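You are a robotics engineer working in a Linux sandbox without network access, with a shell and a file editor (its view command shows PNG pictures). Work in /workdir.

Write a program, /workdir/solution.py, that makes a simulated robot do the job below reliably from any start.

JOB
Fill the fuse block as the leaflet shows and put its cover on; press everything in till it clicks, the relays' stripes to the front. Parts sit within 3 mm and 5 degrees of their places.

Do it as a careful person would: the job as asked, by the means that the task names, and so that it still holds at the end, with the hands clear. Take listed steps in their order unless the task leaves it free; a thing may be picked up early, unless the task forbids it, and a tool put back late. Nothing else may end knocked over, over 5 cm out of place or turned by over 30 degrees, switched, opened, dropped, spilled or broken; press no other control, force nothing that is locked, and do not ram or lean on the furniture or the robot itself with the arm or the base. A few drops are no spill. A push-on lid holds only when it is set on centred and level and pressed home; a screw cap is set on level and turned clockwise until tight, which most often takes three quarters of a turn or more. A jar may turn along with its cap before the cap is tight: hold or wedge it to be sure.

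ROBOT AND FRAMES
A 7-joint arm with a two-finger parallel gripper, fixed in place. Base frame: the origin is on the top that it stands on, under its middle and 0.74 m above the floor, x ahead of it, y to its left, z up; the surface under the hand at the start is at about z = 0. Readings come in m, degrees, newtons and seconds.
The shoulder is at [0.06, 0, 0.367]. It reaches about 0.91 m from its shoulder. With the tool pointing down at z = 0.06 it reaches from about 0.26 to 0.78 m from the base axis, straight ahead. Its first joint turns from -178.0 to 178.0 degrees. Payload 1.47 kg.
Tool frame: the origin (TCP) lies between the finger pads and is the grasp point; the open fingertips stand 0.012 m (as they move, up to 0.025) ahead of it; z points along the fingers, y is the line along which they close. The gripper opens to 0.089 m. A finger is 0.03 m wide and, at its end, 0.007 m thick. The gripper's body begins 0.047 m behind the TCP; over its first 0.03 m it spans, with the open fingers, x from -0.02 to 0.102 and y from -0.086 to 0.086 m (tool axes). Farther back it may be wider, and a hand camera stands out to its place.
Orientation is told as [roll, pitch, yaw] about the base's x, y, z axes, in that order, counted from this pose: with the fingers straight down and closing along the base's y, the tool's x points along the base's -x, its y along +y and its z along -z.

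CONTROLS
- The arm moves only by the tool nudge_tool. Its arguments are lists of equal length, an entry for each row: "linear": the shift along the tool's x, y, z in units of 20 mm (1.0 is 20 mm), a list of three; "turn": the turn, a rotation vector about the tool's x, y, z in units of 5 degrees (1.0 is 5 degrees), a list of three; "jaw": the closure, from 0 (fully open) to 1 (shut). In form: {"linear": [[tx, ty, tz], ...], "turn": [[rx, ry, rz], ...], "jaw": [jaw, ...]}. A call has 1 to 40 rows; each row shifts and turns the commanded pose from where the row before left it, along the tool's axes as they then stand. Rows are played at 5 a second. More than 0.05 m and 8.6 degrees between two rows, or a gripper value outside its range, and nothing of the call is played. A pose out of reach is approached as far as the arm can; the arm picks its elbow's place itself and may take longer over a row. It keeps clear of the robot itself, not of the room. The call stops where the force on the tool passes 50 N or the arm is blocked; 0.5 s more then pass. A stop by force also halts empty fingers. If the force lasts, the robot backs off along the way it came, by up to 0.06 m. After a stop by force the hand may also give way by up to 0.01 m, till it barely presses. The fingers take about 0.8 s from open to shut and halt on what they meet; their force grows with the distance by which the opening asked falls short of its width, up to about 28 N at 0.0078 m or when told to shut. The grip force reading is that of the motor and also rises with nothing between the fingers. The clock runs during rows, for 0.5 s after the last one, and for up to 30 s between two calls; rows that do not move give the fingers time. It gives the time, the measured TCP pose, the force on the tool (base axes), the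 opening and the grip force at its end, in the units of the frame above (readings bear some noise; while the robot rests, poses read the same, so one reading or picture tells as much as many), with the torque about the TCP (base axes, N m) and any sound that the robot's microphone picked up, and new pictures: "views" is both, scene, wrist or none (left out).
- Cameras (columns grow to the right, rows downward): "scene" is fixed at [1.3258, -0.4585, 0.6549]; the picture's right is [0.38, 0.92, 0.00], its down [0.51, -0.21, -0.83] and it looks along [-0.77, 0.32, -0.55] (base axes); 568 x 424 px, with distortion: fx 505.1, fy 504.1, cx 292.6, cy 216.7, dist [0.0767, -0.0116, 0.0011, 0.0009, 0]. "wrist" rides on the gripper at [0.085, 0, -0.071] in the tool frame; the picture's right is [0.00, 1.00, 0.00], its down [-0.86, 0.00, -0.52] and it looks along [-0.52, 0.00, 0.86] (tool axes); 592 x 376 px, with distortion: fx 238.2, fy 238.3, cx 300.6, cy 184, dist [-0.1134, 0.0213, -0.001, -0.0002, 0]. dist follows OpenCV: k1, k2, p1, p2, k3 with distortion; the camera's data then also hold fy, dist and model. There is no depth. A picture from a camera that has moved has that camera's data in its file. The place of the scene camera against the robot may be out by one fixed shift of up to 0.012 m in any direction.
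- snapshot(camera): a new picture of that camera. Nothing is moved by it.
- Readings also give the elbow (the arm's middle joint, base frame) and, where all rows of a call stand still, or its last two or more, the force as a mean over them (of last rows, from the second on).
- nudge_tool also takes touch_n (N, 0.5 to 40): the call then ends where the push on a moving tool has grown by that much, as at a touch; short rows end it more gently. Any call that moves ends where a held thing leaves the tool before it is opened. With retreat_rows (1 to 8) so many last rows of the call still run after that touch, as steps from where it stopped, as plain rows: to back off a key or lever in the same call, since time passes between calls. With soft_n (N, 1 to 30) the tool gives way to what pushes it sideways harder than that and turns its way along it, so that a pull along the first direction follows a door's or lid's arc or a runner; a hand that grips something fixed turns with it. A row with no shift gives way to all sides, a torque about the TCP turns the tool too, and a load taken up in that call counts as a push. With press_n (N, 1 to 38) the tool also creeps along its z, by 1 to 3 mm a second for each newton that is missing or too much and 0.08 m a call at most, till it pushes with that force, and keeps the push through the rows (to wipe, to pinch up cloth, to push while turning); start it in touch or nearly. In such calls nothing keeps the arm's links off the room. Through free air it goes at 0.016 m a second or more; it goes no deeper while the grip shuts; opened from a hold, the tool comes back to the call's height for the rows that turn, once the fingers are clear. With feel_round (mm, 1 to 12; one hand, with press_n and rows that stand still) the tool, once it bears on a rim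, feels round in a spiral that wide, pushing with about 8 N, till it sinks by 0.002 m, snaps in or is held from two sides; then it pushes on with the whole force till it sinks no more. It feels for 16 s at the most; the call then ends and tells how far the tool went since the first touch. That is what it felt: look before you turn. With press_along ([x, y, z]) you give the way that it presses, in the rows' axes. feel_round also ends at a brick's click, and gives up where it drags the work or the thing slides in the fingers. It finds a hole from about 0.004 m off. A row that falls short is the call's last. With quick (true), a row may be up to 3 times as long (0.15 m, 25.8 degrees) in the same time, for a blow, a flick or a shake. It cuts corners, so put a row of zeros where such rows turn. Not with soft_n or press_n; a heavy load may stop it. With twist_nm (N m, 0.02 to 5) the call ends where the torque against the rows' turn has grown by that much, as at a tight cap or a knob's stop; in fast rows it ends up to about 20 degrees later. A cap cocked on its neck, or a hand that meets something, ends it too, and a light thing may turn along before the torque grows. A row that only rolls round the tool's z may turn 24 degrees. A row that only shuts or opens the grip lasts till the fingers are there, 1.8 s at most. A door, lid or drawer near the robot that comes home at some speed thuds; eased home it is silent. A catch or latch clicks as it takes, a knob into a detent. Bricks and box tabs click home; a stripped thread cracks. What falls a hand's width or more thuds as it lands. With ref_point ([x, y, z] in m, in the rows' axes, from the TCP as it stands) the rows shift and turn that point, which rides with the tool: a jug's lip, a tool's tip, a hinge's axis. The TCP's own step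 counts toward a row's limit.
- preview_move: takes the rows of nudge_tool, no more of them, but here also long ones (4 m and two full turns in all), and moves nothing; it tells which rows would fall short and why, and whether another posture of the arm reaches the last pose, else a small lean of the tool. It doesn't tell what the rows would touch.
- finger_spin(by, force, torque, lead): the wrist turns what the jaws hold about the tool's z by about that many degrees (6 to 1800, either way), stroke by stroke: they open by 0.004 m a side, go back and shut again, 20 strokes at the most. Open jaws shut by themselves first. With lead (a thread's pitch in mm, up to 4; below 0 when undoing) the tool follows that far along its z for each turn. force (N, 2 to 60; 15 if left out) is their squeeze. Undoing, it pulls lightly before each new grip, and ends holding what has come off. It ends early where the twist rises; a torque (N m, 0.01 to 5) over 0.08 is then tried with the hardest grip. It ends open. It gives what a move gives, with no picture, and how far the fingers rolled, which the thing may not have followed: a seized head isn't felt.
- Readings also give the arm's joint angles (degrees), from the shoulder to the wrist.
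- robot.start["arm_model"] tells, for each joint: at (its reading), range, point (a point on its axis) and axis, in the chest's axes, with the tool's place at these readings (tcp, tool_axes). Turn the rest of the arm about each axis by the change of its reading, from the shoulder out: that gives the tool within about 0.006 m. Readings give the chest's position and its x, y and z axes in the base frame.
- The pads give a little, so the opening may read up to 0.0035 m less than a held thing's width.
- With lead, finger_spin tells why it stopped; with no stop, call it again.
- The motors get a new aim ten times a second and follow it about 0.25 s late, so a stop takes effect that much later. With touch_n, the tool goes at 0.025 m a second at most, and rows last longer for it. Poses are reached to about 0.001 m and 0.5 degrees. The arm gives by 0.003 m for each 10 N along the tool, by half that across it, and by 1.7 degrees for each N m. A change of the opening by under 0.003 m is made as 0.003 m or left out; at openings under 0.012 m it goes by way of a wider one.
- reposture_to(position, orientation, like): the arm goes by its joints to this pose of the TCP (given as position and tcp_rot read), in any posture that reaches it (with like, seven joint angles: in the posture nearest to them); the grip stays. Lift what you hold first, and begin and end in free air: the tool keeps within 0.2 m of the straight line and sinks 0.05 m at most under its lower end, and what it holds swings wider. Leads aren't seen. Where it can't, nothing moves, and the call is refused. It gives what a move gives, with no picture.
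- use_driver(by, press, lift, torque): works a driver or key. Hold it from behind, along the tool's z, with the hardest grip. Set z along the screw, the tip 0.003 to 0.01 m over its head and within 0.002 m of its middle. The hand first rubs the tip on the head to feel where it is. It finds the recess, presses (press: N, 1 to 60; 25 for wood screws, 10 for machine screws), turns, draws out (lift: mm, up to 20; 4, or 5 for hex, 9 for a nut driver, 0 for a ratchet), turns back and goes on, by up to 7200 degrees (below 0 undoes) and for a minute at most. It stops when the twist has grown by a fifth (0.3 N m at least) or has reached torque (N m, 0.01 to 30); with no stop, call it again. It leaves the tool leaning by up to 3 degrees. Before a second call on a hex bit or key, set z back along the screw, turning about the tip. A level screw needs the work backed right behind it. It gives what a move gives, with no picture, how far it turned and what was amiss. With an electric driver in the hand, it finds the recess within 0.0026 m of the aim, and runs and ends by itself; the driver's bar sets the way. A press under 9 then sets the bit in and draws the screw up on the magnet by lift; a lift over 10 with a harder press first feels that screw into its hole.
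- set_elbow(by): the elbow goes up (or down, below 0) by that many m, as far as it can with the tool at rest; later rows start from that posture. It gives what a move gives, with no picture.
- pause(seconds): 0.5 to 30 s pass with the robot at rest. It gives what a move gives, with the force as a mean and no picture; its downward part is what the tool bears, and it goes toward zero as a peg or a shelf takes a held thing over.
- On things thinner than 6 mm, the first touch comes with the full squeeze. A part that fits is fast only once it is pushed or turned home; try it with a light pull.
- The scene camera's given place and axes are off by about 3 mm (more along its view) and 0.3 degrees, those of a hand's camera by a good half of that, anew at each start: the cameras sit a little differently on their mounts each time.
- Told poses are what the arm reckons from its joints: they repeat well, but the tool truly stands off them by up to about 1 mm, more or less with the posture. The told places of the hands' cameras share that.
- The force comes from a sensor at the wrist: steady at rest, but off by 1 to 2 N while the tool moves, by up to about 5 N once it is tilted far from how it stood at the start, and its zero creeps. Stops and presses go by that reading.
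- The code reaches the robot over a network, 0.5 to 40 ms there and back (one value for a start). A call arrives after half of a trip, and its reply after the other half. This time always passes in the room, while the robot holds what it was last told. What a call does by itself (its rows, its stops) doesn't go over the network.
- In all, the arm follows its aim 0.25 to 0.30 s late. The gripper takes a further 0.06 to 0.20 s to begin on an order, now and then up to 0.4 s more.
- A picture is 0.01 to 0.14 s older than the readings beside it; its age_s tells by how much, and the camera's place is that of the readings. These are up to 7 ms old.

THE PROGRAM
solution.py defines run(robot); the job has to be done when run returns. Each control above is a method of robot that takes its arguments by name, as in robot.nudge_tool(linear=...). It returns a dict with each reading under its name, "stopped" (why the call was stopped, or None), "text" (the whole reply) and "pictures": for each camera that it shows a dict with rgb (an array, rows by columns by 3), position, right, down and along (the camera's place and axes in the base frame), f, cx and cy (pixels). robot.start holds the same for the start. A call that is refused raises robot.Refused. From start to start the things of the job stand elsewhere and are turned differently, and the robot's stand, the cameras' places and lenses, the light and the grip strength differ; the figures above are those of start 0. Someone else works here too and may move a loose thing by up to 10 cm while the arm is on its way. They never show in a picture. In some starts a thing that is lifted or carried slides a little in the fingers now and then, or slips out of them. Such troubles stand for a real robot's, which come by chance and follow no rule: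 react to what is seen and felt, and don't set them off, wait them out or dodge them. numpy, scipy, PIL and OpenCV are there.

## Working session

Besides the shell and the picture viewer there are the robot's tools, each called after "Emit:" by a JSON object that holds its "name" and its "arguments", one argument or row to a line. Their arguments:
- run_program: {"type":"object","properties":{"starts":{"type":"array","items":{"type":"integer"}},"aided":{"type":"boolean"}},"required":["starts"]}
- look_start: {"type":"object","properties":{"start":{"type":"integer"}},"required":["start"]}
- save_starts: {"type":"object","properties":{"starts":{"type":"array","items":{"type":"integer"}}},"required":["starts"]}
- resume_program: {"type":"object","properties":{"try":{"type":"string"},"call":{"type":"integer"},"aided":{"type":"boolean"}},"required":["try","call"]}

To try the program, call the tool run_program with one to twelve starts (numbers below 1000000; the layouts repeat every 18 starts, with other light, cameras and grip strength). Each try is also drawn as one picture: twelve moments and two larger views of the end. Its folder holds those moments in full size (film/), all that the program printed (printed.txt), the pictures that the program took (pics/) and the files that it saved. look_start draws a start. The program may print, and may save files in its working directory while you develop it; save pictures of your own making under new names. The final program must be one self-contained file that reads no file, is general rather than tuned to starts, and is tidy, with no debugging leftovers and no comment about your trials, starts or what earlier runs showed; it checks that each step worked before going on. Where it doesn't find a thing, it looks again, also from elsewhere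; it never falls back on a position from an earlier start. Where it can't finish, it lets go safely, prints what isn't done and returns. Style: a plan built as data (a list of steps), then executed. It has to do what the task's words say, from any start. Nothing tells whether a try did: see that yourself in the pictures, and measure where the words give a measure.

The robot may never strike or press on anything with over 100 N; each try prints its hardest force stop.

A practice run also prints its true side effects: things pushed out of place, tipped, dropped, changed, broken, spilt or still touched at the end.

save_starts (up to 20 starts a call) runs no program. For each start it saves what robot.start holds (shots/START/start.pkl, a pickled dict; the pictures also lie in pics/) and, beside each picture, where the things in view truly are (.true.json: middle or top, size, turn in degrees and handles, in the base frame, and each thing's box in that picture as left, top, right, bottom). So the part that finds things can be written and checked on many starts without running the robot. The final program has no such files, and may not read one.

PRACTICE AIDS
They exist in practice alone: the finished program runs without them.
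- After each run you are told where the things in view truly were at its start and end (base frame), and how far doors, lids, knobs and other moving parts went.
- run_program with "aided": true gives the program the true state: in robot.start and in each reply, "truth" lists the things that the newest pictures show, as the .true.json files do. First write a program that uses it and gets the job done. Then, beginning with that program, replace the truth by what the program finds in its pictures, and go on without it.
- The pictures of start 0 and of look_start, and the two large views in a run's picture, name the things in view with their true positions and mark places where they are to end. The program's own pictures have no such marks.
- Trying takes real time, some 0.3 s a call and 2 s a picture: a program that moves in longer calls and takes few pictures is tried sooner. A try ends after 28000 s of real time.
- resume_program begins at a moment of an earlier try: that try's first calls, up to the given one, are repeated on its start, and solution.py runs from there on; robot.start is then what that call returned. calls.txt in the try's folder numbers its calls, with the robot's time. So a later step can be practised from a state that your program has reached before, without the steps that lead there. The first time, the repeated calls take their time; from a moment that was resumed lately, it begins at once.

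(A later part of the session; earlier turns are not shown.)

```bash
cd /workdir && cat src/8_handling.py
```

```text
# ---------------------------------------------------------------- handling

STANDS_AT = 6.7


def likeliest_shift(kind, misses):
    """Where the slots are most likely to be met, as a shift in the part's frame, given where they were missed."""
    shifts = grid(np.arange(-4, 4.1, 0.4), np.arange(-7.2, 7.3, 0.4))
    belief = sum(share * np.exp(-0.5 * ((shifts / doubt) ** 2).sum(1)) / np.prod(doubt)
                 for share, doubt in ((4, (1.0, 1.1)), (1, (1.5, 3.5))))
    for miss in misses:
        belief[(np.abs(shifts - miss[:2]) < kind.play).all(1)] *= 0.1
    return np.r_[shifts[((np.abs(shifts[:, None] - shifts) < kind.play).all(2) @ belief).argmax()], 0]


def as_gripped(kind, planned, tool, width):
    """The grasp once the fingers have centred the part, or None where their opening does not fit it.

    tool is the tool's pose in the part's frame before they shut. They may have gone past its pins.
    """
    across = planned.tool[:3, 1]
    span = min((planned.width, 2 * kind.half @ np.abs(across)), key=lambda span: abs(span - width))
    if abs(span - width) > 3.5:
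        return None
    middle = planned.tool[:3, 3] + Z * (planned.width - span) / 2
    axes = Rotation.align_vectors([across], [tool[:3, 1]])[0].as_matrix() @ tool[:3, :3]
    return Grasp(frame(tool[:3, 3] + across * (across @ (middle - tool[:3, 3])), axes), span, planned.cost)


class Worker(Looker):
    """Picks, turns, plugs and presses the parts."""

    def __init__(self, robot):
        super().__init__(robot)
        self.near, self.doubted, self.shunned, self.strokes = None, None, [], []

    def approach(self, reach, short):
        """Goes to a reach's pose, but for the last few millimetres."""
        self.travel(reach.joints)
        if apart(self.arm.aim, reach.hover) > 3:
            self.arm.move(reach.hover)
        way = reach.hover[:3, 3] - reach.pose[:3, 3]
        if self.arm.move(moved(reach.pose, way / np.linalg.norm(way) * short), step=4, touch=6):
            self.arm.move(reach.hover)
            raise Trouble('the hand met something on its way down')

    def held_pose(self):
        return self.arm.pose @ inverse(self.grasp.tool)

    def holding(self):
        return self.arm.width > self.grasp.width - 4

    def check_grip(self):
        if not self.holding():
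            raise Trouble(f'the {self.held.name} slipped out of the fingers')

    def pick(self, part, transfer):
        """Takes a part. A last look may call that off, unless the part was found in this place after such a look."""
        reach, pose = transfer.pick, part.pose
        self.shunned.append(transfer.grasp)
        self.arm.grip(reach.opening)
        self.approach(reach, 0)
        picture = self.arm.picture()
        colour_masks(picture, self.world)
        if part.kind is not COVER and not part.leaning and rest_of(pose) == 'lying':
            pose = refine([picture], part.colour, pose, (0.8, 0.8, 0, 0, 0, 1.5), pins=part.kind is FUSE)[1]
        if apart(pose, part.pose) > 3 or not still_there(picture, part.colour, pose):
            pose = part.pose
            if self.doubted is None or apart(self.doubted, pose) > 4:
                self.doubted, self.shunned = pose, []
                self.arm.move(reach.hover)
                raise Trouble(f'the {part.name} is no longer where it was')
        self.arm.grip(0)
        grasp = as_gripped(part.kind, transfer.grasp, inverse(pose) @ self.arm.pose, self.arm.width)
        if grasp is None:
            self.arm.grip(reach.opening)
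            self.arm.move(reach.hover)
            raise Trouble(f'the {part.name} was not gripped')
        self.held, self.grasp = part, grasp
        self.arm.move(reach.hover, step=12)
        self.check_grip()
        self.shunned = []

    def bring_over(self, transfer, goal, height):
        """Carries the part to a goal, lowers it to a height over that, and tells whether it got down so far."""
        self.travel(transfer.put.joints)
        self.check_grip()
        self.arm.move(moved(transfer.goal @ self.grasp.tool, transfer.put.hover[:3, 3] - transfer.put.pose[:3, 3]))
        touched = self.arm.move(moved(goal, Z * height) @ self.grasp.tool, step=4, touch=5)
        self.check_grip()
        return not touched

    def let_go(self, hover, spare):
        part = self.held
        part.pose, part.range, part.sightings, part.leaning = self.held_pose(), np.inf, 2, False
        self.arm.grip(self.grasp.width + spare)
        self.held, self.near = None, part.place
        self.arm.shift(Z * (hover[2, 3] - self.arm.aim[2, 3]), step=12)

    def set_down(self, transfer):
        part = self.held
        if self.bring_over(transfer, transfer.goal, 15):
            self.arm.shift(-Z * 25, step=1.5, touch=2.5)
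        self.let_go(transfer.put.hover, 10)
        part.pose = transfer.goal

    def set_down_here(self):
        hover = self.arm.aim
        self.arm.shift(-Z * hover[2, 3], step=4, touch=2.5)
        self.let_go(hover, 10)

    def sink(self, seat, force):
        """Lowers the part toward a seat till it bears that force, and tells how far over the seat it then is."""
        self.arm.shift(-Z * (self.held_pose()[2, 3] - seat[2, 3] + 2), step=1, touch=force)
        self.check_grip()
        return self.held_pose()[2, 3] - seat[2, 3]

    def goes_in(self, seat):
        """Pushes the part down, and tells whether it is in its slots: there it gives way to a harder push."""
        kind, clicks = self.held.kind, self.arm.clicks
        first = height = self.sink(seat, 4)
        if height > STANDS_AT:
            height = self.sink(seat, 14)
        inside = self.arm.clicks > clicks or height < kind.entry - kind.bite or first - height > 1.6
        if inside and height > STANDS_AT and self.arm.clicks == clicks:
            self.sink(seat, 20)
        return inside

    def plug_in(self, transfer, seat):
        """Feels for the slots round the seat, pushes the part in till it stands by itself, and lets go."""
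        part, misses = self.held, []
        above = part.kind.entry + 10
        if not self.bring_over(transfer, seat, above):
            raise Trouble(f'the {part.name} met something on its way down')
        for _ in range(20):
            start = moved(seat @ frame(likeliest_shift(part.kind, misses)), Z * above) @ self.grasp.tool
            self.arm.move(start)
            self.arm.settle(start)
            if self.goes_in(seat):
                self.let_go(transfer.put.hover, 5)
                return
            misses.append((inverse(seat) @ self.held_pose())[:3, 3])
            above = max(part.kind.entry, misses[-1][2]) + 5
            self.arm.shift(Z * (above - misses[-1][2]))
        raise Trouble(f'the {part.name} did not find its slots')

    def drag(self, part, plan):
        """Slides a part along the table with the shut fingertips."""
        reach, way = plan
        self.arm.grip(0)
        self.approach(reach, 9)
        if self.arm.shift(-Z * 14, step=1.5, touch=3):
            self.arm.wipe(way, 5)
            part.pose, part.range = moved(part.pose, (self.arm.pose[:3, 3] - reach.pose[:3, 3]) * (1, 1, 0)), np.inf
        self.arm.shift(reach.hover[:3, 3] - reach.pose[:3, 3], step=12)
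        self.near = part.place

    def press_home(self, part, seat, clicks):
        """Presses on the part with the shut fingertips till it clicks, and tells whether it then feels seated."""
        top = apply(seat, Z * part.kind.half[2])
        reach = next(Planner(self.world, part).touches(top, (0, 15, 30), self.arm.joints), None)
        if reach is None:
            raise Trouble(f'the {part.name} cannot be pressed')
        self.arm.grip(0)
        self.approach(reach, 15)
        rest, outward = self.arm.force, rot(2, heading_of(top - SHOULDER)) @ X
        pressed = self.arm.shift(-Z * 18, step=2, touch=3)
        for _ in range(40):
            load, height = self.arm.force - rest, self.arm.pose[2, 3] - reach.pose[2, 3]
            if not pressed or load[2] > 46.5 or height < -2 or self.arm.clicks > clicks and height < 1.2:
                break
            step = 2.0 if load[2] < 33 else 0.7
            self.arm.shift(-Z * step - outward * step / 3 + load * (1, 1, 0) / 6)
        self.arm.move(moved(reach.pose, Z * 4))
        touched = self.arm.shift(-Z * 7, step=1, touch=2.5)
        height = self.arm.pose[2, 3] - reach.pose[2, 3]
        self.arm.move(reach.hover, step=12)
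        return touched and abs(height) < 2.2 and (self.arm.clicks > clicks or load[2] > 40 and height < 0.8)

    def stands_in(self, part, seat):
        """Whether the part is seen standing in its socket."""
        picture = self.arm.picture()
        for options in ({'slants': (15, 30, 0)}, {'slants': (35, 45)}, None):
            if picture:
                colour_masks(picture, self.world)
                poses = varied(seat, grid((0,), (0,), np.arange(0, 10, 0.5), (0,), (0,), (0,)))
                pose = poses[evidence([picture], part.colour, poses, pins=False).argmax()]
                if convincing(picture, part.colour, pose):
                    part.pose = pose
                    return True
            picture = options and self.view(seat[:3, 3], 260 if part.kind is COVER else 170, **options)
        return False

    def recover(self):
        """Gets the hand empty and into free air."""
        part = self.held
        low = carry(self.arm.pose, hand_balls(self.arm.width))[:, 2].min()
        self.arm.shift(Z * max(0.0, CARRY_Z + (40 if part else 0) - low), step=12)
        if part and self.holding():
            transfer = Planner(self.world, part).lay_down(self.grasp)
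            if transfer:
                self.set_down(transfer)
            else:
                self.set_down_here()
        elif part:
            self.world.parts.remove(part)
            self.held, self.near = None, self.arm.pose[:3, 3] * (1, 1, 0)

    def find_stray(self, colour, target):
        """Points on a part round a place that cannot be gripped as it lies, seen from straight above; or None."""
        points = None
        for distance in (260, 200):
            picture = self.look_at(target, distance)
            known = colour not in HUES and any(part.colour == colour and not part.seated for part in self.world.parts)
            swept = [place for place, _ in self.strokes]
            points = stray_patch(self.world, picture, colour, swept) if picture and not known else None
            if points is None:
                break
            target = points.mean(0)
        return points

    def sweep(self, points):
        """Pushes what lies at the points over, or toward open table, and tells whether there was a way to do it."""
        plan = Planner(self.world).stroke(points, [way for _, way in self.strokes])
        if plan:
            reach, way = plan
            self.strokes.append((points.mean(0), way))
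            self.arm.grip(0)
            self.approach(reach, 0)
            if self.arm.shift(way, step=2, touch=9):
                self.arm.shift(-3 * way / np.linalg.norm(way))
            self.near = self.arm.pose[:3, 3] * (1, 1, 0)
            self.arm.shift(reach.hover[:3, 3] - reach.pose[:3, 3], step=12)
        return plan is not None

    def free_stray(self, colour):
        """Pushes a part that has fallen on the block, or into a corner, to where it lies flat on the table."""
        for target in (self.near * (1, 1, 0), self.on_bench(0, 0, DECK_Z)):
            for _ in range(5):
                points = self.find_stray(colour, target)
                if points is None or not self.sweep(points):
                    break
                target = self.near

    def find_again(self, colour):
        """Finds a part after something went wrong, when it may lie anyhow."""
        self.recover()
        if KIND_OF[colour] is COVER:
            return self.find_leaning_cover(self.near) or self.find(colour, self.near)
        part = None if colour in HUES else self.find(colour, self.near)
        if part is None:
            self.free_stray(colour)
        return part or self.find(colour, self.near)

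    def put_aside(self, transfer):
        """Puts the held part where it is to be gripped anew."""
        self.world.blocked.append(transfer.goal)
        if self.held.kind is FUSE and rest_of(transfer.goal) == 'standing':
            self.plug_in(transfer, transfer.goal)
        else:
            self.set_down(transfer)
        self.world.blocked.pop()

    def seat(self, transfer, clicks):
        """Plugs the held part in and presses it home. clicks: how many were heard before it was picked."""
        part, seat = self.held, moved(transfer.goal, -Z * 5)
        self.plug_in(transfer, seat)
        for _ in range(4):
            if not self.stands_in(part, seat):
                break
            try:
                if self.press_home(part, seat, clicks):
                    part.pose, part.seated = seat, True
                    return
            except Trouble as trouble:
                print(f'Trying again: {trouble}.')
                self.recover()
        self.world.parts.remove(part)
        raise Trouble(f'the {part.name} is not seated')

    def advance(self, socket, part, margin):
        """Makes the next move with the part for a socket, and tells whether that has seated it."""
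        self.near, clicks = part.place, self.arm.clicks
        if part.upended:
            self.world.parts.remove(part)
            if not self.sweep(part.kind.body.at(part.pose).shell(5)):
                raise Trouble(f'the {part.name} cannot be tipped over')
            return False
        planner = Planner(self.world, part, margin, self.shunned)
        transfer = planner.route(socket)
        if transfer is None:
            plan, self.shunned = planner.drag(self.arm.joints), []
            if plan is None:
                self.world.forget_round(part)
                raise Trouble(f'the {part.name} cannot be got at')
            self.drag(part, plan)
            return False
        self.pick(part, transfer)
        if transfer.final:
            self.seat(transfer, clicks)
        else:
            self.put_aside(transfer)
        return part.seated

    def fit(self, socket):
        """Finds the part for a socket, turns it as needed, plugs it in and presses it home."""
        colour = self.layout.get(socket, 'clear')
        self.near, self.shunned, self.strokes = self.world.seats(socket)[0][:3, 3], [], []
        troubled, troubles, searches = False, 0, 0
        for _ in range(30):
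            try:
                part = self.find_again(colour) if troubled else self.find(colour, self.near)
                troubled = False
                if part is None:
                    searches += 1
                    raise (Trouble if searches < 4 else Lost)(f'no loose {colour} {socket.kind.name} was found')
                if self.advance(socket, part, 2.0 + troubles % 3):
                    return
            except Trouble as trouble:
                print(f'Trying again: {trouble}.')
                troubled, troubles = True, troubles + 1
        raise Lost('it took too many tries')

    def withdraw(self):
        """Ends with the hand empty and well over the table."""
        for _ in range(3):
            try:
                self.recover()
                if self.world.bench is not None:
                    self.view(self.on_bench(0, -120), 380)
                return
            except Trouble as trouble:
                print(f'Trying again: {trouble}.')
        if self.held:
            self.set_down_here()


def run(robot):
    worker = Worker(robot)
    plan = [('find the block', worker.find_block, ()),
            ('read the leaflet', worker.read_leaflet, ()),
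            ('look over the parts', worker.survey, ()),
            *((f'fit the {socket.kind.name} in {socket.name}', worker.fit, (socket,)) for socket in SOCKETS),
            ('put the cover on', worker.fit, (COVER_SEAT,))]
    for done, (_, step, arguments) in enumerate(plan):
        try:
            step(*arguments)
        except (Trouble, Lost) as trouble:
            print(f'Stopped: {trouble}. Not done: {", ".join(name for name, _, _ in plan[done:])}.')
            break
    worker.withdraw()
```

```bash
cd /workdir && cat src/2_models.py src/4_arm.py
```

```text
# ---------------------------------------------------------------- the things of the job

@dataclass(eq=False)
class Kind:
    """A part in its own frame: the origin is in the piece that is gripped, and z points up when it is seated.

    entry: how far it stands over its seat when it rests beside its slots; bite: how far it has to sink from there
    to stand by itself; play: how far off it still goes in; turns: the ways round in which it may be seated.
    """
    name: str
    body: Box
    below: Box
    seat_z: float
    entry: float
    bite: float
    play: tuple
    turns: tuple

    @property
    def half(self):
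        return np.array(self.body.half)

    def boxes(self, pose):
        return [self.body.at(pose), self.below.at(pose)]

    def resting_z(self, axes):
        return -min(box.corners()[:, 2].min() for box in self.boxes(frame(axes=axes)))


FUSE = Kind('fuse', slab((-14.6, 14.6), (-4.45, 4.45), (-10.8, 10.8)),
            slab((-12.3, 12.3), (-0.5, 0.5), (-23.5, -10.8)), 38.8, 12.7, 4.3, (1.4, 1.0), (0, 180))
RELAY = Kind('relay', slab((-14, 14), (-14, 14), (-12.5, 12.5)),
             slab((-9, 9), (-11, 9), (-23.5, -12.5)), 40.5, 11.0, 3.5, (1.0, 1.0), (0,))
COVER = Kind('cover', slab((-7, 7), (-21, 21), (-9.5, 9.5)),
             slab((-88, 88), (-62, 62), (-50.5, -9.5)), 70.7, 8.0, 2.0, (1.5, 1.5), (0, 180))
KIND_OF = {'red': FUSE, 'orange': FUSE, 'yellow': FUSE, 'green': FUSE, 'blue': FUSE,
           'purple': RELAY, 'grey': RELAY, 'black': RELAY, 'clear': COVER}
STANDING, LYING, INVERTED, ON_EDGE = np.eye(3), rot(0, 90), rot(0, 180), rot(1, 90)
USUAL_RESTS = {FUSE: [LYING], RELAY: [LYING, STANDING, INVERTED], COVER: [STANDING]}


@dataclass(frozen=True)
class Socket:
    name: str
    kind: Kind
    x: float
    y: float


RELAY_SOCKETS = [Socket(f'R{i + 1}', RELAY, 54 * (i - 1), 36) for i in range(3)]
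FUSE_SOCKETS = [Socket(f'F{i + 1}', FUSE, 40 * (i % 4 - 1.5), -6 - 36 * (i // 4)) for i in range(8)]
SOCKETS = RELAY_SOCKETS + FUSE_SOCKETS
COVER_SEAT = Socket('block', COVER, 0, 0)

HOLDER_Z, DECK_Z, COLLAR_Z, STRAY_Z = 18.0, 28.0, 32.0, 45.0
BLOCK = [slab((-91, 91), (-65.5, 65.5), (0, 18)), slab((-84, 84), (-58, 58), (0, DECK_Z))]
TABS = slab((-110, 110), (-10, 10), (0, 7))
COLLARS = ([slab((-78, 78), (y - 7.6, y + 7.6), (0, COLLAR_Z)) for y in (-6, -42)]
           + [slab((-71.5, 71.5), (18.7, 53.3), (0, COLLAR_Z))])
FUSE_HOLDER = slab((-262, -158), (-58, 118), (0, HOLDER_Z))
RELAY_HOLDER = slab((151, 199), (-65, 125), (0, HOLDER_Z))
HOLDER_SLOTS = [(x, y) for y in (-66, -22, 22, 66) for x in (26, -26)]
RELAY_RACK = [(175, -32), (175, 30), (175, 92)]
FIXTURES = BLOCK + COLLARS + [TABS, FUSE_HOLDER, RELAY_HOLDER]
WALL = slab((-1500, 1500), (415, 600), (0, 1500))
WORK_TOP = slab((-560, 640), (-385, 380), (-1, 0))

SHEET_PLANE = frame(axes=rot(0, 60))
SHEET = slab((-210, 210), (6, 306), (-2, 0))
SHEET_PROP = slab((-210, 210), (45, 197), (0, 70))
LEAFLET_ROOM = slab((-260, 360), (140, 420), (0, 270))

TABLE = slab((-2000, 2000), (-2000, 2000), (-200, 0))
STAND = [slab((-135, 137), (-128, 215), (74, 100), 10), post(0, 0, (-10, 10), 90),
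         post(60, 0, (130, 300), 66), post(-105, 175, (0, 1200), 28)]


@dataclass(eq=False)
class Part:
    """A loose part. range is the distance from which its pose was measured."""
    colour: str
    pose: np.ndarray
    range: float = np.inf
    sightings: int = 1
    leaning: bool = False
    seated: bool = False

    @property
    def kind(self):
        return KIND_OF[self.colour]

    @property
    def name(self):
        return f'{self.colour} {self.kind.name}'

    @property
    def place(self):
        return self.pose[:3, 3]

    @property
    def upended(self):
        """Whether it is a fuse that stands on its head or on its edge."""
        return self.kind is FUSE and (self.pose[2, 2] < -0.7 or abs(self.pose[2, 0]) > 0.7)

    def boxes(self):
        return self.kind.boxes(self.pose)

    def shell(self):
        return balls_of(np.vstack([box.shell(9) for box in self.boxes()]))


def rest_of(pose):
    """How a part rests. The frame of a lying part is always chosen with y up."""
    return 'standing' if pose[2, 2] > 0.7 else 'inverted' if pose[2, 2] < -0.7 else 'lying'


@dataclass
class World:
    """What is known about the table. barred are postures, and blocked are places, that proved to be of no use."""
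    bench: np.ndarray = None
    holder: np.ndarray = None
    leaflet: np.ndarray = None
    white: np.ndarray = None
    parts: list = field(default_factory=list)
    barred: list = field(default_factory=list)
    blocked: list = field(default_factory=list)

    def fixtures(self):
        return [] if self.bench is None else [box.at(self.bench) for box in FIXTURES]

    def furniture(self):
        if self.bench is None:
            return STAND + [slab((-2000, 2000), (-2000, 2000), (0, 270))]
        if self.leaflet is None:
            return STAND + [WALL.at(self.bench), LEAFLET_ROOM.at(self.bench)]
        sheet = Box(self.leaflet @ SHEET_PLANE @ SHEET.pose, SHEET.half, 4.0)
        return STAND + [WALL.at(self.bench), sheet, SHEET_PROP.at(self.leaflet)]

    def boxes(self, without=None):
        loose = [box for part in self.parts if part is not without for box in part.boxes()]
        return self.furniture() + self.fixtures() + loose

    def forget_round(self, part):
        """Drops what is known of a part's surroundings, so that they are looked at afresh."""
        self.barred, self.blocked = [], []
        self.parts = [other for other in self.parts
                      if other is part or other.seated or other.kind is COVER or apart(other.pose, part.pose) > 70]

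    def seats(self, socket):
        return [self.bench @ level(socket.x, socket.y, socket.kind.seat_z, turn) for turn in socket.kind.turns]


# ---------------------------------------------------------------- the robot's shape and joints

FULL_OPENING = 89.0
SHOULDER = np.array([60.0, 0.0, 367.0])
LINKS = np.array([[0, 0, 0], [0, 0, 0], [52.5, 0, 293], [-77.5, 0, 342.5], [0, 0, 0], [-76, 0, 97], [0, 0, 150]])
JOINT_LOW = np.array([-172, -112, -170, 33, -168, -88, -163.0])
JOINT_HIGH = np.array([125, 114, 170, 174, 168, 168, 163.0])
FLIP = np.array([-1.0, -1.0, 1.0])
PALM = np.array([[0, 22, -95, 42], [0, -22, -95, 42], [0, 0, -135, 48], [0, 24, -68, 26], [0, -24, -68, 26],
                 [-35, 15, -107, 30], [-35, -15, -107, 30], [90.7, 0, -80, 23], [62, 0, -105, 20]], float)


def tip_z(opening):
    """How far the fingertips stand ahead of the TCP."""
    return np.sqrt(55.0 ** 2 - (opening / 2 - 9) ** 2) - 29.5


def hand_balls(opening):
    blade = np.vstack([grid(np.linspace(-15, 15, 7), (0,), (0, -7, -15, -24, -33)),
                       grid(np.linspace(-15, 15, 7), (1,), (0, -3, -6, -9, -12, -15, -19, -24, -29, -34))])
    blade[:, 1] *= 7 - 0.45 * blade[:, 2]
    finger = np.vstack([balls_of(blade), balls_of(grid((-8, 8), (12,), (-46,)), 15),
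                        balls_of(grid((-8, 8), (25,), (-61,)), 17)])
    finger += (0, opening / 2, tip_z(opening), 0)
    return np.vstack([finger, finger * (1, -1, 1, 1), PALM])


def forward(joints):
    """Axes and origins of the seven links, and the tool's pose."""
    axes, place, links = np.eye(3), SHOULDER, []
    for i, angle in enumerate(joints):
        axes = axes @ rot(2 - i % 2, angle)
        links.append((axes, place))
        place = place + axes @ LINKS[i]
    return links, frame(place, axes * FLIP)


def arm_balls(links):
    """Balls round the upper arm and forearm, and balls round the wrist."""
    (upper, shoulder), (fore, elbow), (wrist_axes, wrist) = links[2], links[3], links[5]
    limb = [shoulder + upper @ p for p in ((0, 0, 150), (0, 0, 220), LINKS[2])]
    limb += [elbow + fore @ p for p in ((-60, 0, 70), (-77.5, 0, 150), (-77.5, 0, 230))]
    joint = [wrist, wrist + wrist_axes @ (-76, 0, 10), wrist + wrist_axes @ (-76, 0, 60)]
    return balls_of(limb, 72), np.column_stack([joint, (76, 56, 48)])


def postures(pose):
    """The sets of joint angles that reach a pose with the arm facing it, sampled along the last joint."""
    a, b = LINKS[2], LINKS[3]
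    q7 = np.arange(JOINT_LOW[6], JOINT_HIGH[6], 2.0)
    axes6 = (pose[:3, :3] * FLIP) @ rot(2, -q7)
    back = SHOULDER - (pose[:3, 3] - LINKS[6, 2] * pose[:3, 2] - axes6 @ LINKS[5])
    bend = ((back ** 2).sum(1) - a @ a - b @ b) / (2 * np.linalg.norm(a) * np.linalg.norm(b))
    found = []
    with np.errstate(invalid='ignore'):
        q4 = np.degrees(np.arctan2(a[0], a[2]) - np.arctan2(b[0], b[2]) + np.arccos(bend))
        in4, in6 = -(rot(1, -q4) @ a + b), np.einsum('nji,nj->ni', axes6, back)
        spread = np.arccos(in4[:, 2] / np.hypot(in6[:, 0], in6[:, 2]))
        for wrist_side in (1, -1):
            q6 = np.degrees(wrist_side * spread - np.arctan2(in6[:, 0], in6[:, 2]))
            in5 = np.einsum('nij,nj->ni', rot(1, q6), in6)
            q5 = np.degrees(np.arctan2(0, in4[:, 0]) - np.arctan2(in5[:, 1], in5[:, 0]))
            axes3 = axes6 @ rot(1, -q6) @ rot(2, -q5) @ rot(1, -q4)
            for side in (1, -1):
                q1 = np.degrees(np.arctan2(side * axes3[:, 1, 2], side * axes3[:, 0, 2]))
                q2 = np.degrees(side * np.arccos(axes3[:, 2, 2]))
                q3 = np.degrees(np.arctan2(side * axes3[:, 2, 1], -side * axes3[:, 2, 0]))
                found.append(np.column_stack([q1, q2, q3, q4, q5, q6, q7]))
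        joints = (np.vstack(found) + 180) % 360 - 180
        facing = np.cos(np.radians(joints[:, 0] - heading_of(pose[:3, 3] - 150 * pose[:3, 2] - SHOULDER))) > 0
        return joints[facing & ((joints >= JOINT_LOW) & (joints <= JOINT_HIGH)).all(1)]


def awkwardness(joints):
    """Low for an elbow that is up and joints that are far from their limits."""
    room = np.minimum(joints - JOINT_LOW, JOINT_HIGH - joints)
    return ((joints[..., 2] / 45) ** 2 + 0.25 * (joints[..., 4] / 60) ** 2 + 0.4 * (joints[..., 5] < 0)
            + (np.maximum(0, 1 - room / 12) ** 2).sum(-1))


# ---------------------------------------------------------------- the robot's controls

def camera_pose(shot):
    left, _, right = np.linalg.svd(np.column_stack([shot['right'], shot['down'], shot['along']]))
    return frame(np.array(shot['position']) * 1000, left @ right)


class Arm:
    """The robot's calls in millimetres and poses. aim is the commanded pose, pose the measured one."""

    def __init__(self, robot):
        self.robot, self.opening, self.clicks = robot, FULL_OPENING, 0
        self.read(robot.start)
        self.aim = self.pose
        self.told_mount = inverse(self.pose) @ camera_pose(robot.start['pictures']['wrist'])
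        self.mount = self.told_mount

    def read(self, reply):
        axes = Rotation.from_euler('xyz', reply['tcp_rot'], degrees=True).as_matrix() @ FINGERS_DOWN
        self.pose = frame(np.array(reply['position']) * 1000, axes)
        self.joints = np.array(reply['joint angles'])
        self.force = np.array(reply['ft_force'])
        self.width = reply['gripper_width'] * 1000
        self.stopped = reply.get('stopped')
        self.clicks += any(word in str(reply.get('heard')) for word in ('snap', 'click'))

    def rows(self, linear, turn, **options):
        jaw = [float(np.clip(1 - self.opening / FULL_OPENING, 0, 1))] * len(linear)
        try:
            self.read(self.robot.nudge_tool(linear=(np.array(linear) / 20).tolist(), turn=(np.array(turn) / 5).tolist(),
                                            jaw=jaw, **options))
        except self.robot.Refused as refusal:
            raise Trouble(f'a move was refused: {refusal}') from refusal

    def move(self, target, step=20.0, touch=None):
        """Goes straight to a pose, with touch (N) only as far as a contact, and tells whether it stopped short."""
        shift, turn = target[:3, 3] - self.aim[:3, 3], turn_between(self.aim, target)
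        count = int(max(np.ceil(max(np.linalg.norm(shift) / step, np.linalg.norm(turn) / 6)), 1))
        if count > 39:
            halfway = moved(nudged(self.aim, np.r_[0, 0, 0, turn / 2]), shift / 2)
            return self.move(halfway, step, touch) or self.move(target, step, touch)
        linear = [shift @ nudged(self.aim, np.r_[0, 0, 0, turn * i / count])[:3, :3] / count for i in range(count)]
        options = {'touch_n': touch} if touch else {}
        self.rows(linear + [np.zeros(3)], [turn / count] * count + [np.zeros(3)], **options)
        short = bool(self.stopped) or apart(self.pose, target) > 3.5 + np.linalg.norm(self.force) / 2
        self.aim = frame(self.pose[:3, 3], target[:3, :3]) if short else target
        return short

    def shift(self, by, **options):
        return self.move(moved(self.aim, by), **options)

    def wipe(self, by, force):
        """Goes slowly sideways while it presses down with a force."""
        count, axes = int(np.clip(np.linalg.norm(by) / 3, 1, 37)), self.aim[:3, :3]
        linear = [np.zeros(3)] * 2 + [by @ axes / count] * count + [np.zeros(3)]
        self.rows(linear, np.zeros((len(linear), 3)), press_n=force, press_along=(-Z @ axes).tolist())
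        self.aim = frame(self.pose[:3, 3], axes)

    def settle(self, target):
        """Takes out what the arm falls short of a pose sideways."""
        error = (target[:3, 3] - self.pose[:3, 3]) * (1, 1, 0)
        if 0.45 < np.linalg.norm(error) < 4:
            self.shift(error)

    def swing(self, joints):
        """Goes by the joints to a posture, and tells whether it got there."""
        target = forward(joints)[1]
        angles = Rotation.from_matrix(target[:3, :3] @ FINGERS_DOWN).as_euler('xyz', degrees=True)
        try:
            self.read(self.robot.reposture_to(position=(target[:3, 3] / 1000).tolist(), orientation=angles.tolist(),
                                              like=joints.tolist()))
        except self.robot.Refused:
            return False
        arrived = not self.stopped and apart(self.pose, target) < 5
        self.aim = target if arrived else self.pose
        return arrived

    def grip(self, opening):
        """Drives the fingers to an opening; 0 squeezes."""
        if opening != self.opening:
            self.opening = opening
            self.rows(np.zeros((2, 3)), np.zeros((2, 3)))

    def picture(self):
        shot = self.robot.snapshot(camera='wrist')['pictures']['wrist']
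        tool = frame(self.pose[:3, 3], camera_pose(shot)[:3, :3] @ self.told_mount[:3, :3].T)
        return Picture(shot, tool @ self.mount, tool, self.width)
```

```bash
cd /workdir && cat src/3_planner.py
```

```text
# ---------------------------------------------------------------- planning

CARRY_Z = 78.0
EASY_RADIUS = 430.0


@dataclass(eq=False)
class Grasp:
    tool: np.ndarray
    width: float
    cost: float


@dataclass(eq=False)
class Reach:
    """A tool pose, and the pose in free air from which it is approached in a straight line."""
    pose: np.ndarray
    hover: np.ndarray
    joints: np.ndarray
    opening: float
    cost: float


@dataclass(eq=False)
class Transfer:
    grasp: Grasp
    pick: Reach
    put: Reach
    goal: np.ndarray
    cost: float = 0.0
    final: bool = False


def grasps(kind, up, widths, leans, offsets, heights):
    """Grasps of a resting part, as tool poses in its frame, with the best first.

    widths maps each closing axis to a cost. A positive lean puts the camera low. The fingertips' leading corner
    stands by the offset ahead of the part's middle, and by the height over the underside of its body.
    """
    found = []
    for (axis, axis_cost), sign, (lean, lean_cost), offset, height in itertools.product(
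            widths.items(), (1, -1), leans.items(), offsets, heights):
        across = sign * np.eye(3)[axis]
        ahead = np.cross(across, up)
        axes = np.column_stack([ahead, across, up]) @ tool_axes(0, lean)
        span = np.ptp(np.vstack([box.corners() for box in kind.boxes(np.eye(4))[:2 if axis == 2 else 1]])[:, axis])
        middle = (kind.half[axis] - span / 2) * np.eye(3)[axis]
        tip = tip_z(span)
        lead, low = (axes @ (15 * share, 0, tip) for share in (np.clip(lean / 30, -1, 1), np.sign(lean)))
        place = (middle + ahead * (offset * (np.sign(lean) or 1) - lead @ ahead)
                 + up * (height - kind.half @ np.abs(up) - low @ up))
        cost = axis_cost + lean_cost + 0.1 * (offsets.index(offset) + heights.index(height))
        found.append(Grasp(frame(place, axes), span, cost))
    return sorted(found, key=lambda grasp: grasp.cost)


def either_way(costs):
    return {sign * lean: cost for lean, cost in costs.items() for sign in (1, -1)}


def toward_pins(found):
    return [grasp for grasp in found if grasp.tool[2, 2] < 0]


UPRIGHT_LEANS = either_way({0: 0, 15: 0.6, 30: 1.5})
STROKE_ATTITUDES = [(twist, lean) for twist in (0, 90, 180, 270) for lean in (0, 30, -30)]
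LIFTING_LEANS = either_way({0: 0, 20: 0.2, 35: 0.4, 50: 0.6})
# Grasps with which a part may be stood up or plugged in, and grasps that only serve to move it.
FIRM_GRASPS = {
    (FUSE, 'lying'): toward_pins(grasps(FUSE, Y, {0: 0}, {-55: 0, -48: 0.5, -62: 0.5}, (-4, -7), (1.2,))),
    (FUSE, 'standing'): grasps(FUSE, Z, {1: 0, 0: 0.5}, UPRIGHT_LEANS, (0,), (10,)),
    (RELAY, 'lying'): toward_pins(grasps(RELAY, Y, {0: 0}, {-50: 0, -58: 0.3, -42: 0.5, 40: 1}, (-3, -7), (4, 9))),
    (RELAY, 'standing'): grasps(RELAY, Z, {0: 0, 1: 0.1}, UPRIGHT_LEANS, (0,), (8,)),
    (RELAY, 'inverted'): grasps(RELAY, -Z, {0: 0, 1: 0}, {-50: 0, -42: 0.5, -58: 0.5}, (-7,), (4,)),
    (COVER, 'standing'): grasps(COVER, Z, {0: 0, 1: 0.5}, UPRIGHT_LEANS, (0,), (2.5,)),
}
LOOSE_GRASPS = {
    (FUSE, 'lying'): grasps(FUSE, Y, {0: 0, 2: 0.8}, LIFTING_LEANS, (0, 6, -6, 13, -13), (1.2, 3)),
    (RELAY, 'lying'): grasps(RELAY, Y, {0: 0, 2: 1.5}, LIFTING_LEANS, (0, 7, -7, 14, -14), (6, 14)),
    (RELAY, 'inverted'): grasps(RELAY, -Z, {0: 0, 1: 0}, LIFTING_LEANS, (0,), (8,)),
}


def tips_on(point, heading, lean):
    """The tool's pose with the lowest edge of the shut fingertips on a point."""
    axes = tool_axes(heading, lean)
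    return frame(point - axes @ (15 * np.sign(lean), 0, tip_z(0)), axes)


def join_trees(outward, inward, free):
    """Grows two lists of routes through joint space till two of them meet, and gives the whole route or None."""
    random, a, b = np.random.default_rng(0), outward[-1][-1], inward[-1][-1]
    high = [np.array([joints[0], -10, 0, 105, 0, 60, joints[6]]) for joints in (a, b)]
    aims = [a, (high[0] + high[1]) / 2, *high]
    aims += [a + (b - a) * random.uniform(-0.1, 1.1, 7) + spread * random.normal((0, -15, 0, -10, 0, 0, 0), 20)
             for spread in np.linspace(0.3, 2, 500)]

    def nearest(routes, joints):
        return min(routes, key=lambda route: ((route[-1] - joints) ** 2).sum())

    for aim, (growing, other) in itertools.product(aims, ((outward, inward), (inward, outward))):
        route = nearest(growing, aim)
        way = np.clip(aim, JOINT_LOW, JOINT_HIGH) - route[-1]
        steps = (route[-1] + way * min(stride / (np.abs(way).max() + 1), 1) for stride in (np.inf, 40, 12))
        step = next((joints for joints in steps if free(route[-1], joints)), None)
        if step is not None:
            growing.append(route + [step])
            if free(step, nearest(other, step)[-1]):
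                whole = growing[-1] + nearest(other, step)[::-1]
                return whole if growing is outward else whole[::-1]
    return None


class Planner:
    """Finds postures, grasps and paths that keep clear of everything that is known."""

    def __init__(self, world, part=None, margin=2.0, shunned=()):
        self.world, self.part, self.margin, self.shunned = world, part, margin, shunned
        self.things = Obstacles(world.boxes(without=part))
        self.everything = Obstacles(world.boxes(without=part) + [TABLE])
        self.room = Obstacles([box for box in world.boxes() if box is not STAND[2]] + [TABLE])
        self.overhang, self.column = Obstacles(STAND[:1]), Obstacles(STAND[2:3])
        self.known = {}

    def arm_gap(self, joints):
        links, pose = forward(joints)
        limb, wrist = arm_balls(links)
        palm = carry(pose, PALM)
        own = np.linalg.norm(palm[:, None, :3] - limb[:, :3], axis=2) - palm[:, 3:] - 45
        shoulder = np.linalg.norm(palm[:, :3] - SHOULDER, axis=1) - palm[:, 3] - 95
        return min(self.room.gap(np.vstack([limb, wrist])), self.column.gap(np.vstack([limb[2:], wrist])) + 15,
                   own.min(), shoulder.min(), *(np.abs(joints - barred).max() - 8 for barred in self.world.barred))

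    def posture(self, pose, near=None):
        """The best collision-free joints for a pose; with near, only those close to these joints."""
        joints = postures(pose)
        if near is None:
            costs = awkwardness(joints)
        else:
            joints = joints[np.abs(joints - near).max(1) < 32]
            costs = ((joints - near) ** 2).sum(1)
        for i in np.argsort(costs)[:60:4]:
            if self.arm_gap(joints[i]) > 4:
                return joints[i]
        return None

    def reach(self, pose, opening, held=None, margin=1.5):
        """How to bring the hand to a pose, or None. held: balls of what it carries, in the tool frame."""
        hand = hand_balls(opening)
        placed = carry(pose, hand)
        if (placed[:, 2] - placed[:, 3]).min() < -0.5 or self.things.gap(placed) < margin:
            return None
        load = hand if held is None else np.vstack([hand, held])
        rise = max(40.0, CARRY_Z - apply(pose, load[:, :3])[:, 2].min())
        backward = [(-70 * pose[:3, 2], 0.5)] if held is None and -pose[2, 2] > 0.5 else []
        for way, cost in [(Z * rise, 0), (Z * rise / 2, 0.5)] + backward:
            hover = moved(pose, way)
            swept = np.vstack([carry(moved(pose, way * share), hand) for share in np.linspace(0.1, 1, 7)])
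            if self.things.gap(swept) < margin or self.things.gap(carry(hover, load)) < 4:
                continue
            joints = self.posture(pose)
            if joints is None or awkwardness(joints) > 3:
                return None
            above = self.posture(hover, near=joints)
            if above is not None:
                return Reach(pose, hover, above, opening, cost + float(awkwardness(joints)))
        return None

    def liftable(self, pose):
        """Whether nothing hangs over the part at a pose."""
        key = pose.tobytes()
            shell = balls_of(np.vstack([box.shell(20) for box in self.part.kind.boxes(pose)]))
            self.known[key] = min(self.overhang.gap(shell + (0, 0, rise, 0)) for rise in range(0, 101, 20)) > 2

    def pick(self, pose, grasp):
        if pose is self.part.pose and grasp in self.shunned or not self.liftable(pose):
            return None
        for spare, cost in ((13, 0), (7, 0.7)):
            found = self.reach(pose @ grasp.tool, grasp.width + spare, margin=self.margin)
            if found:
                found.cost += cost
                return found
        return None

    def load(self, grasp):
        boxes = self.part.kind.boxes(inverse(grasp.tool))
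        return balls_of(np.vstack([box.shell(max(box.half) * 0.7) for box in boxes]))

    def put(self, goal, grasp, spare):
        key = goal.tobytes(), grasp
            self.known[key] = self.reach(goal @ grasp.tool, grasp.width + spare, self.load(grasp), margin=1.0)

    def best_transfer(self, pose, choices, goals, spare):
        """The cheapest way to bring the part from a pose to one of the goals (pose, onward cost) in one grasp."""
        best, least = None, np.inf
        for grasp in choices if goals else ():
            if grasp.cost + min(onward for _, onward in goals) >= least - 0.8:
                break
            key = pose.tobytes(), grasp, 'pick'
                self.known[key] = self.pick(pose, grasp)
            pick = self.known[key]
            for goal, onward in goals if pick else ():
                put = self.put(goal, grasp, spare)
                if put and grasp.cost + pick.cost + put.cost + onward < least:
                    least = grasp.cost + pick.cost + put.cost + onward
                    best = Transfer(grasp, pick, put, goal, least)
        return best

    def open_spots(self):
        """A few free places on the table that the arm reaches with ease."""
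        spots = apply(self.world.bench, grid(range(-400, 401, 20), range(-300, 121, 20), (12,)))
        needed = 125 if self.part.kind is COVER else 45
        room = self.things.gaps(balls_of(spots), needed + 60)
        distance = np.linalg.norm(spots[:, :2] - SHOULDER[:2], axis=1)
        merit = (room - 0.6 * np.maximum(np.abs(distance - EASY_RADIUS) - 50, 0)
                 - 0.08 * np.linalg.norm(spots - self.world.bench[:3, 3], axis=1))
        chosen = []
        for i in np.argsort(-merit):
            if room[i] > needed and all(np.linalg.norm(spots[i] - other) > 90 for other in chosen):
                chosen.append(spots[i])
                if len(chosen) == 3:
                    break
        return chosen

    def stops(self):
        """Groups of poses in which the part can be set down to be gripped anew."""
        kind, spots = self.part.kind, self.open_spots()
        rests = [STANDING] * (kind is not FUSE) + [LYING] * (kind is not COVER)
        rests += [INVERTED] * (rest_of(self.part.pose) == 'inverted')
        groups = [[frame((*spot[:2], kind.resting_z(rest)), rot(2, yaw) @ rest) for yaw in range(0, 360, 30)]
                  for rest in rests for spot in spots]
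        if kind is FUSE:
            groups += [[self.world.holder @ level(x, y, HOLDER_Z + FUSE.half[2], turn) for turn in FUSE.turns]
                       for x, y in HOLDER_SLOTS]
        return [group for group in groups if all(apart(group[0], pose) > 15 for pose in self.world.blocked[-4:])]

    def route(self, socket):
        """The first transfer of the shortest chain of transfers that ends in the socket, or None."""
        kind, stops, results = self.part.kind, self.stops(), {}
        seats = [(moved(seat, Z * 5), 0.0) for seat in self.world.seats(socket)]

        def search(pose, depth):
            key = pose.tobytes(), depth
            if key not in results:
                results[key] = via_stop(pose, depth) if depth else direct(pose)
            return results[key]

        def direct(pose):
            if kind is RELAY and rest_of(pose) != 'standing':
                return None
            found = self.best_transfer(pose, FIRM_GRASPS.get((kind, rest_of(pose)), []), seats, 4)
            if found:
                found.final = True
            return found

        def via_stop(pose, depth):
            rest, best = rest_of(pose), None
            rolls = (0, 90, 180, 270) if rest == 'inverted' else (0,)
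            for rank, group in enumerate(stops):
                if best and (best.cost < 4 or rank >= 3):
                    break
                goals = [(goal @ level(0, 0, 0, roll), search(goal, depth - 1).cost)
                         for goal in group if search(goal, depth - 1) for roll in rolls]
                choices = rest_of(group[0]) == rest and LOOSE_GRASPS.get((kind, rest))
                found = self.best_transfer(pose, choices or FIRM_GRASPS.get((kind, rest), []), goals, 10)
                if found and (best is None or found.cost < best.cost):
                    best = found
            return best

        if self.can_pick(self.part.pose):
            for depth in range(self.part.leaning, 4):
                found = search(self.part.pose, depth)
                if found:
                    return found
        return None

    def can_pick(self, pose):
        return any(self.pick(pose, grasp) for table in (FIRM_GRASPS, LOOSE_GRASPS)
                   for grasp in table.get((self.part.kind, rest_of(pose)), []))

    def lay_down(self, grasp):
        """How to put the part that is held on the table, or None."""
        for group in self.stops():
            rolls = (0, 90, 180, 270) if self.part.kind is RELAY else self.part.kind.turns
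            puts = [(self.put(goal @ level(0, 0, 0, roll), grasp, 10), goal @ level(0, 0, 0, roll))
                    for goal in group for roll in rolls]
            puts = [entry for entry in puts if entry[0]]
            if puts:
                return Transfer(grasp, None, *min(puts, key=lambda entry: entry[0].cost))
        return None

    def touches(self, point, leans, now):
        """Ways to bring the shut fingertips onto a point from above, with the best first."""
        for lean in leans:
            found = []
            for heading, angle in itertools.product(range(0, 360, 30), {lean, -lean}):
                found.append(self.reach(tips_on(point, heading, angle), 0))
            yield from sorted(filter(None, found), key=lambda reach: reach.cost + np.abs(reach.joints - now).max() / 90)

    def drag(self, now):
        """How to slide the part with the fingertips to where it can be gripped: (reach, shift), or None."""
        part, shell = self.part, self.part.shell()
        walls = Obstacles([box for box in self.world.boxes(without=part) if box.half != TABS.half])
        least, ways = min(walls.gap(shell) - 1, 6), []
        boxes = part.kind.boxes(frame())[part.kind is COVER:]
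        top = max((box.corners() @ part.pose[2, :3].round()).max() for box in boxes)
        lengths = (60, 100, 140) if part.kind is COVER else (15, 30, 45, 70)
        for length, heading in itertools.product(lengths, range(0, 360, 15)):
            way = rot(2, heading) @ (length, 0, 0)
            gaps = [walls.gap(shell + (*way * share, 0)) for share in np.linspace(0.1, 1, 10)]
            if min(gaps) >= least and gaps[-1] > 5:
                unhandy = abs(np.linalg.norm((part.place + way - SHOULDER)[:2]) - EASY_RADIUS) * (part.kind is COVER)
                ways.append((gaps[-1] - 0.2 * length - 0.5 * unhandy, way))
        for _, way in sorted(ways, key=lambda entry: -entry[0])[:24]:
            if not self.can_pick(moved(part.pose, way)):
                continue
            point = part.place + Z * top + way / np.linalg.norm(way) * 45 * (part.kind is COVER)
            for reach in self.touches(point, (0, 20, 35, 50, 65), now):
                if self.can_follow(reach, way):
                    return reach, way
        return None

    def stroke(self, points, tried):
        """How to push what lies at the points onto open table with the shut fingertips: (reach, shift), or None.

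        tried: the directions of earlier strokes.
        """
        bench, middle, hand = self.world.bench, points.mean(0), hand_balls(0)
        on_block = middle[2] > DECK_Z
        heights = np.arange(34, 57, 2.5) if on_block else (13, 4)[len(tried) % 2] + np.arange(0, 10, 3)
        choices = []
        for turn in range(0, 360, 90 if on_block else 45):
            axes = bench[:3, :3] @ rot(2, turn)
            low, high = ((points - middle) @ axes).min(0), ((points - middle) @ axes).max(0)
            edge = (BLOCK[0].at(bench).corners() - middle) @ axes[:, 0]
            end = edge.max() + 5 if on_block else low[0] + 15
            course = points + np.linspace(10, end - low[0] + 20, 12)[:, None, None] * axes[:, 0] - Z * 6
            jam = (self.things.gaps(balls_of(course.reshape(-1, 3))).reshape(12, -1) < 0).any(0).mean()
            toll = 3 * jam + (end / 150 if on_block else (high[0] - low[0]) / 15)
            toll += 1.2 * sum(earlier @ axes[:, 0] > 0.8 * np.linalg.norm(earlier) for earlier in tried)
            stray = Obstacles([slab((low[0], high[0]), (low[1], high[1]), (-20, 12)).at(frame(middle, axes))])
            for (twist, lean), back, side, height in itertools.product(
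                    STROKE_ATTITUDES, (40, 30, 20, 12), np.arange(low[1] - 3, high[1] + 3, 2.5), heights):
                start = middle * (1, 1, 0) + axes @ (low[0] - back, side, height)
                cost = (toll + (height - heights[0]) / 10 + abs(side) / 15 + abs(lean) / 100 - back / 60
                        - 0.2 * (twist % 180 > 0))
                way = axes[:, 0] * (end - low[0] + back)
                choices.append((cost, start, heading_of(way) + twist, lean, way, stray))
        for _, start, heading, lean, way, stray in sorted(choices, key=lambda choice: choice[0]):
            pose = tips_on(start, heading, lean)
            balls = carry(pose, hand)
            shares = np.linspace(0, 1, 2 + int(np.linalg.norm(way) / 6))
            if stray.gap(balls) < 2 or any(self.things.gap(balls + (*way * share, 0)) < 1.2 for share in shares):
                continue
            reach = self.reach(pose, 0, margin=1.2)
            if reach and self.can_follow(reach, way):
                return reach, way
        return None

    def can_follow(self, reach, way):
        """Whether the arm can go on from a reach along a way, and draw back there."""
        joints = reach.joints
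        for pose in [moved(reach.pose, way * share) for share in np.linspace(0, 1, 6)] + [moved(reach.hover, way)]:
            joints = self.posture(pose, near=joints)
            if joints is None or self.things.gap(carry(pose, hand_balls(0))) < 1.2:
                return False
        return True

    def path(self, start, goal, load):
        """Joint waypoints from start to goal for the hand and what it holds (load: balls in the tool frame)."""
        def state(joints):
            pose = forward(joints)[1]
            balls = carry(pose, load)
            gap = min(self.arm_gap(joints) + 8, self.everything.gap(balls))
            return pose, np.array([gap, (balls[:, 2] - balls[:, 3]).min()])

        ends = [state(start), state(goal)]

        def free(a, b):
            count = 2 + int(max(np.abs(b - a).max() / 3, apart(forward(a)[1], forward(b)[1]) / 12))
            for joints in np.random.default_rng(0).permutation(np.linspace(a, b, count)):
                pose, have = state(joints)
                need = np.min([(14, CARRY_Z - 10)] + [had - 3 + 0.25 * apart(pose, end) for end, had in ends], axis=0)
                if (have < need).any():
                    return False
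            return True

        def raised(joints, pose):
            higher = (self.posture(moved(pose, Z * rise), near=joints) for rise in (130, 60))
            return next((other for other in higher if other is not None and free(joints, other)), joints)

        if free(start, goal):
            return self.short_swings(start, goal)
        outward, inward = ([[joints], [joints, raised(joints, end[0])]] for joints, end in zip((start, goal), ends))
        route = join_trees(outward, inward, free)
        if route is None:
            return None
        waypoints, here = [], 0
        while here < len(route) - 1:
            there = next(i for i in range(len(route) - 1, here, -1) if i == here + 1 or free(route[here], route[i]))
            waypoints += self.short_swings(route[here], route[there])
            here = there
        return waypoints

    def short_swings(self, a, b):
        """Splits a joint move into pieces in which the tool neither sags nor swings out far."""
        places = np.array([forward(joints)[1][:3, 3] for joints in np.linspace(a, b, 9)])
        line = np.linspace(places[0], places[-1], 9)
        if np.linalg.norm(places - line, axis=1).max() < 140 and places[:, 2].min() > line[:, 2].min() - 25:
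            return [b]
        return self.short_swings(a, (a + b) / 2) + self.short_swings((a + b) / 2, b)

    def viewpoints(self, target, distance, mount, now, headings=range(0, 360, 30), slants=(0, 15, 30, 45)):
        """Joints from which the hand's camera sees a point, with the best first."""
        found, hand = [], hand_balls(FULL_OPENING)
        for heading, slant in itertools.product(headings, slants):
            axes = tool_axes(heading, slant - 23)
            sight = tool_axes(heading, slant)[:, 2]
            pose = frame(target - sight * distance - axes @ mount[:3, 3], axes)
            balls = carry(pose, hand)
            pose = moved(pose, sight / sight[2] * max(0, CARRY_Z - (balls[:, 2] - balls[:, 3]).min()))
            line = balls_of(np.linspace(target - 45 * sight, (pose @ mount)[:3, 3], 12))
            if self.everything.gap(carry(pose, hand)) < 16 or self.things.gap(line) < 10:
                continue
            joints = postures(pose)
            if len(joints):
                costs = awkwardness(joints) + np.abs(joints - now).max(1) / 150 + (slant - slants[0]) / 15
                found.append((costs.min(), heading, slant, pose))
        for _, _, _, pose in sorted(found, key=lambda entry: entry[:3]):
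            joints = self.posture(pose)
            if joints is not None:
                yield joints
```

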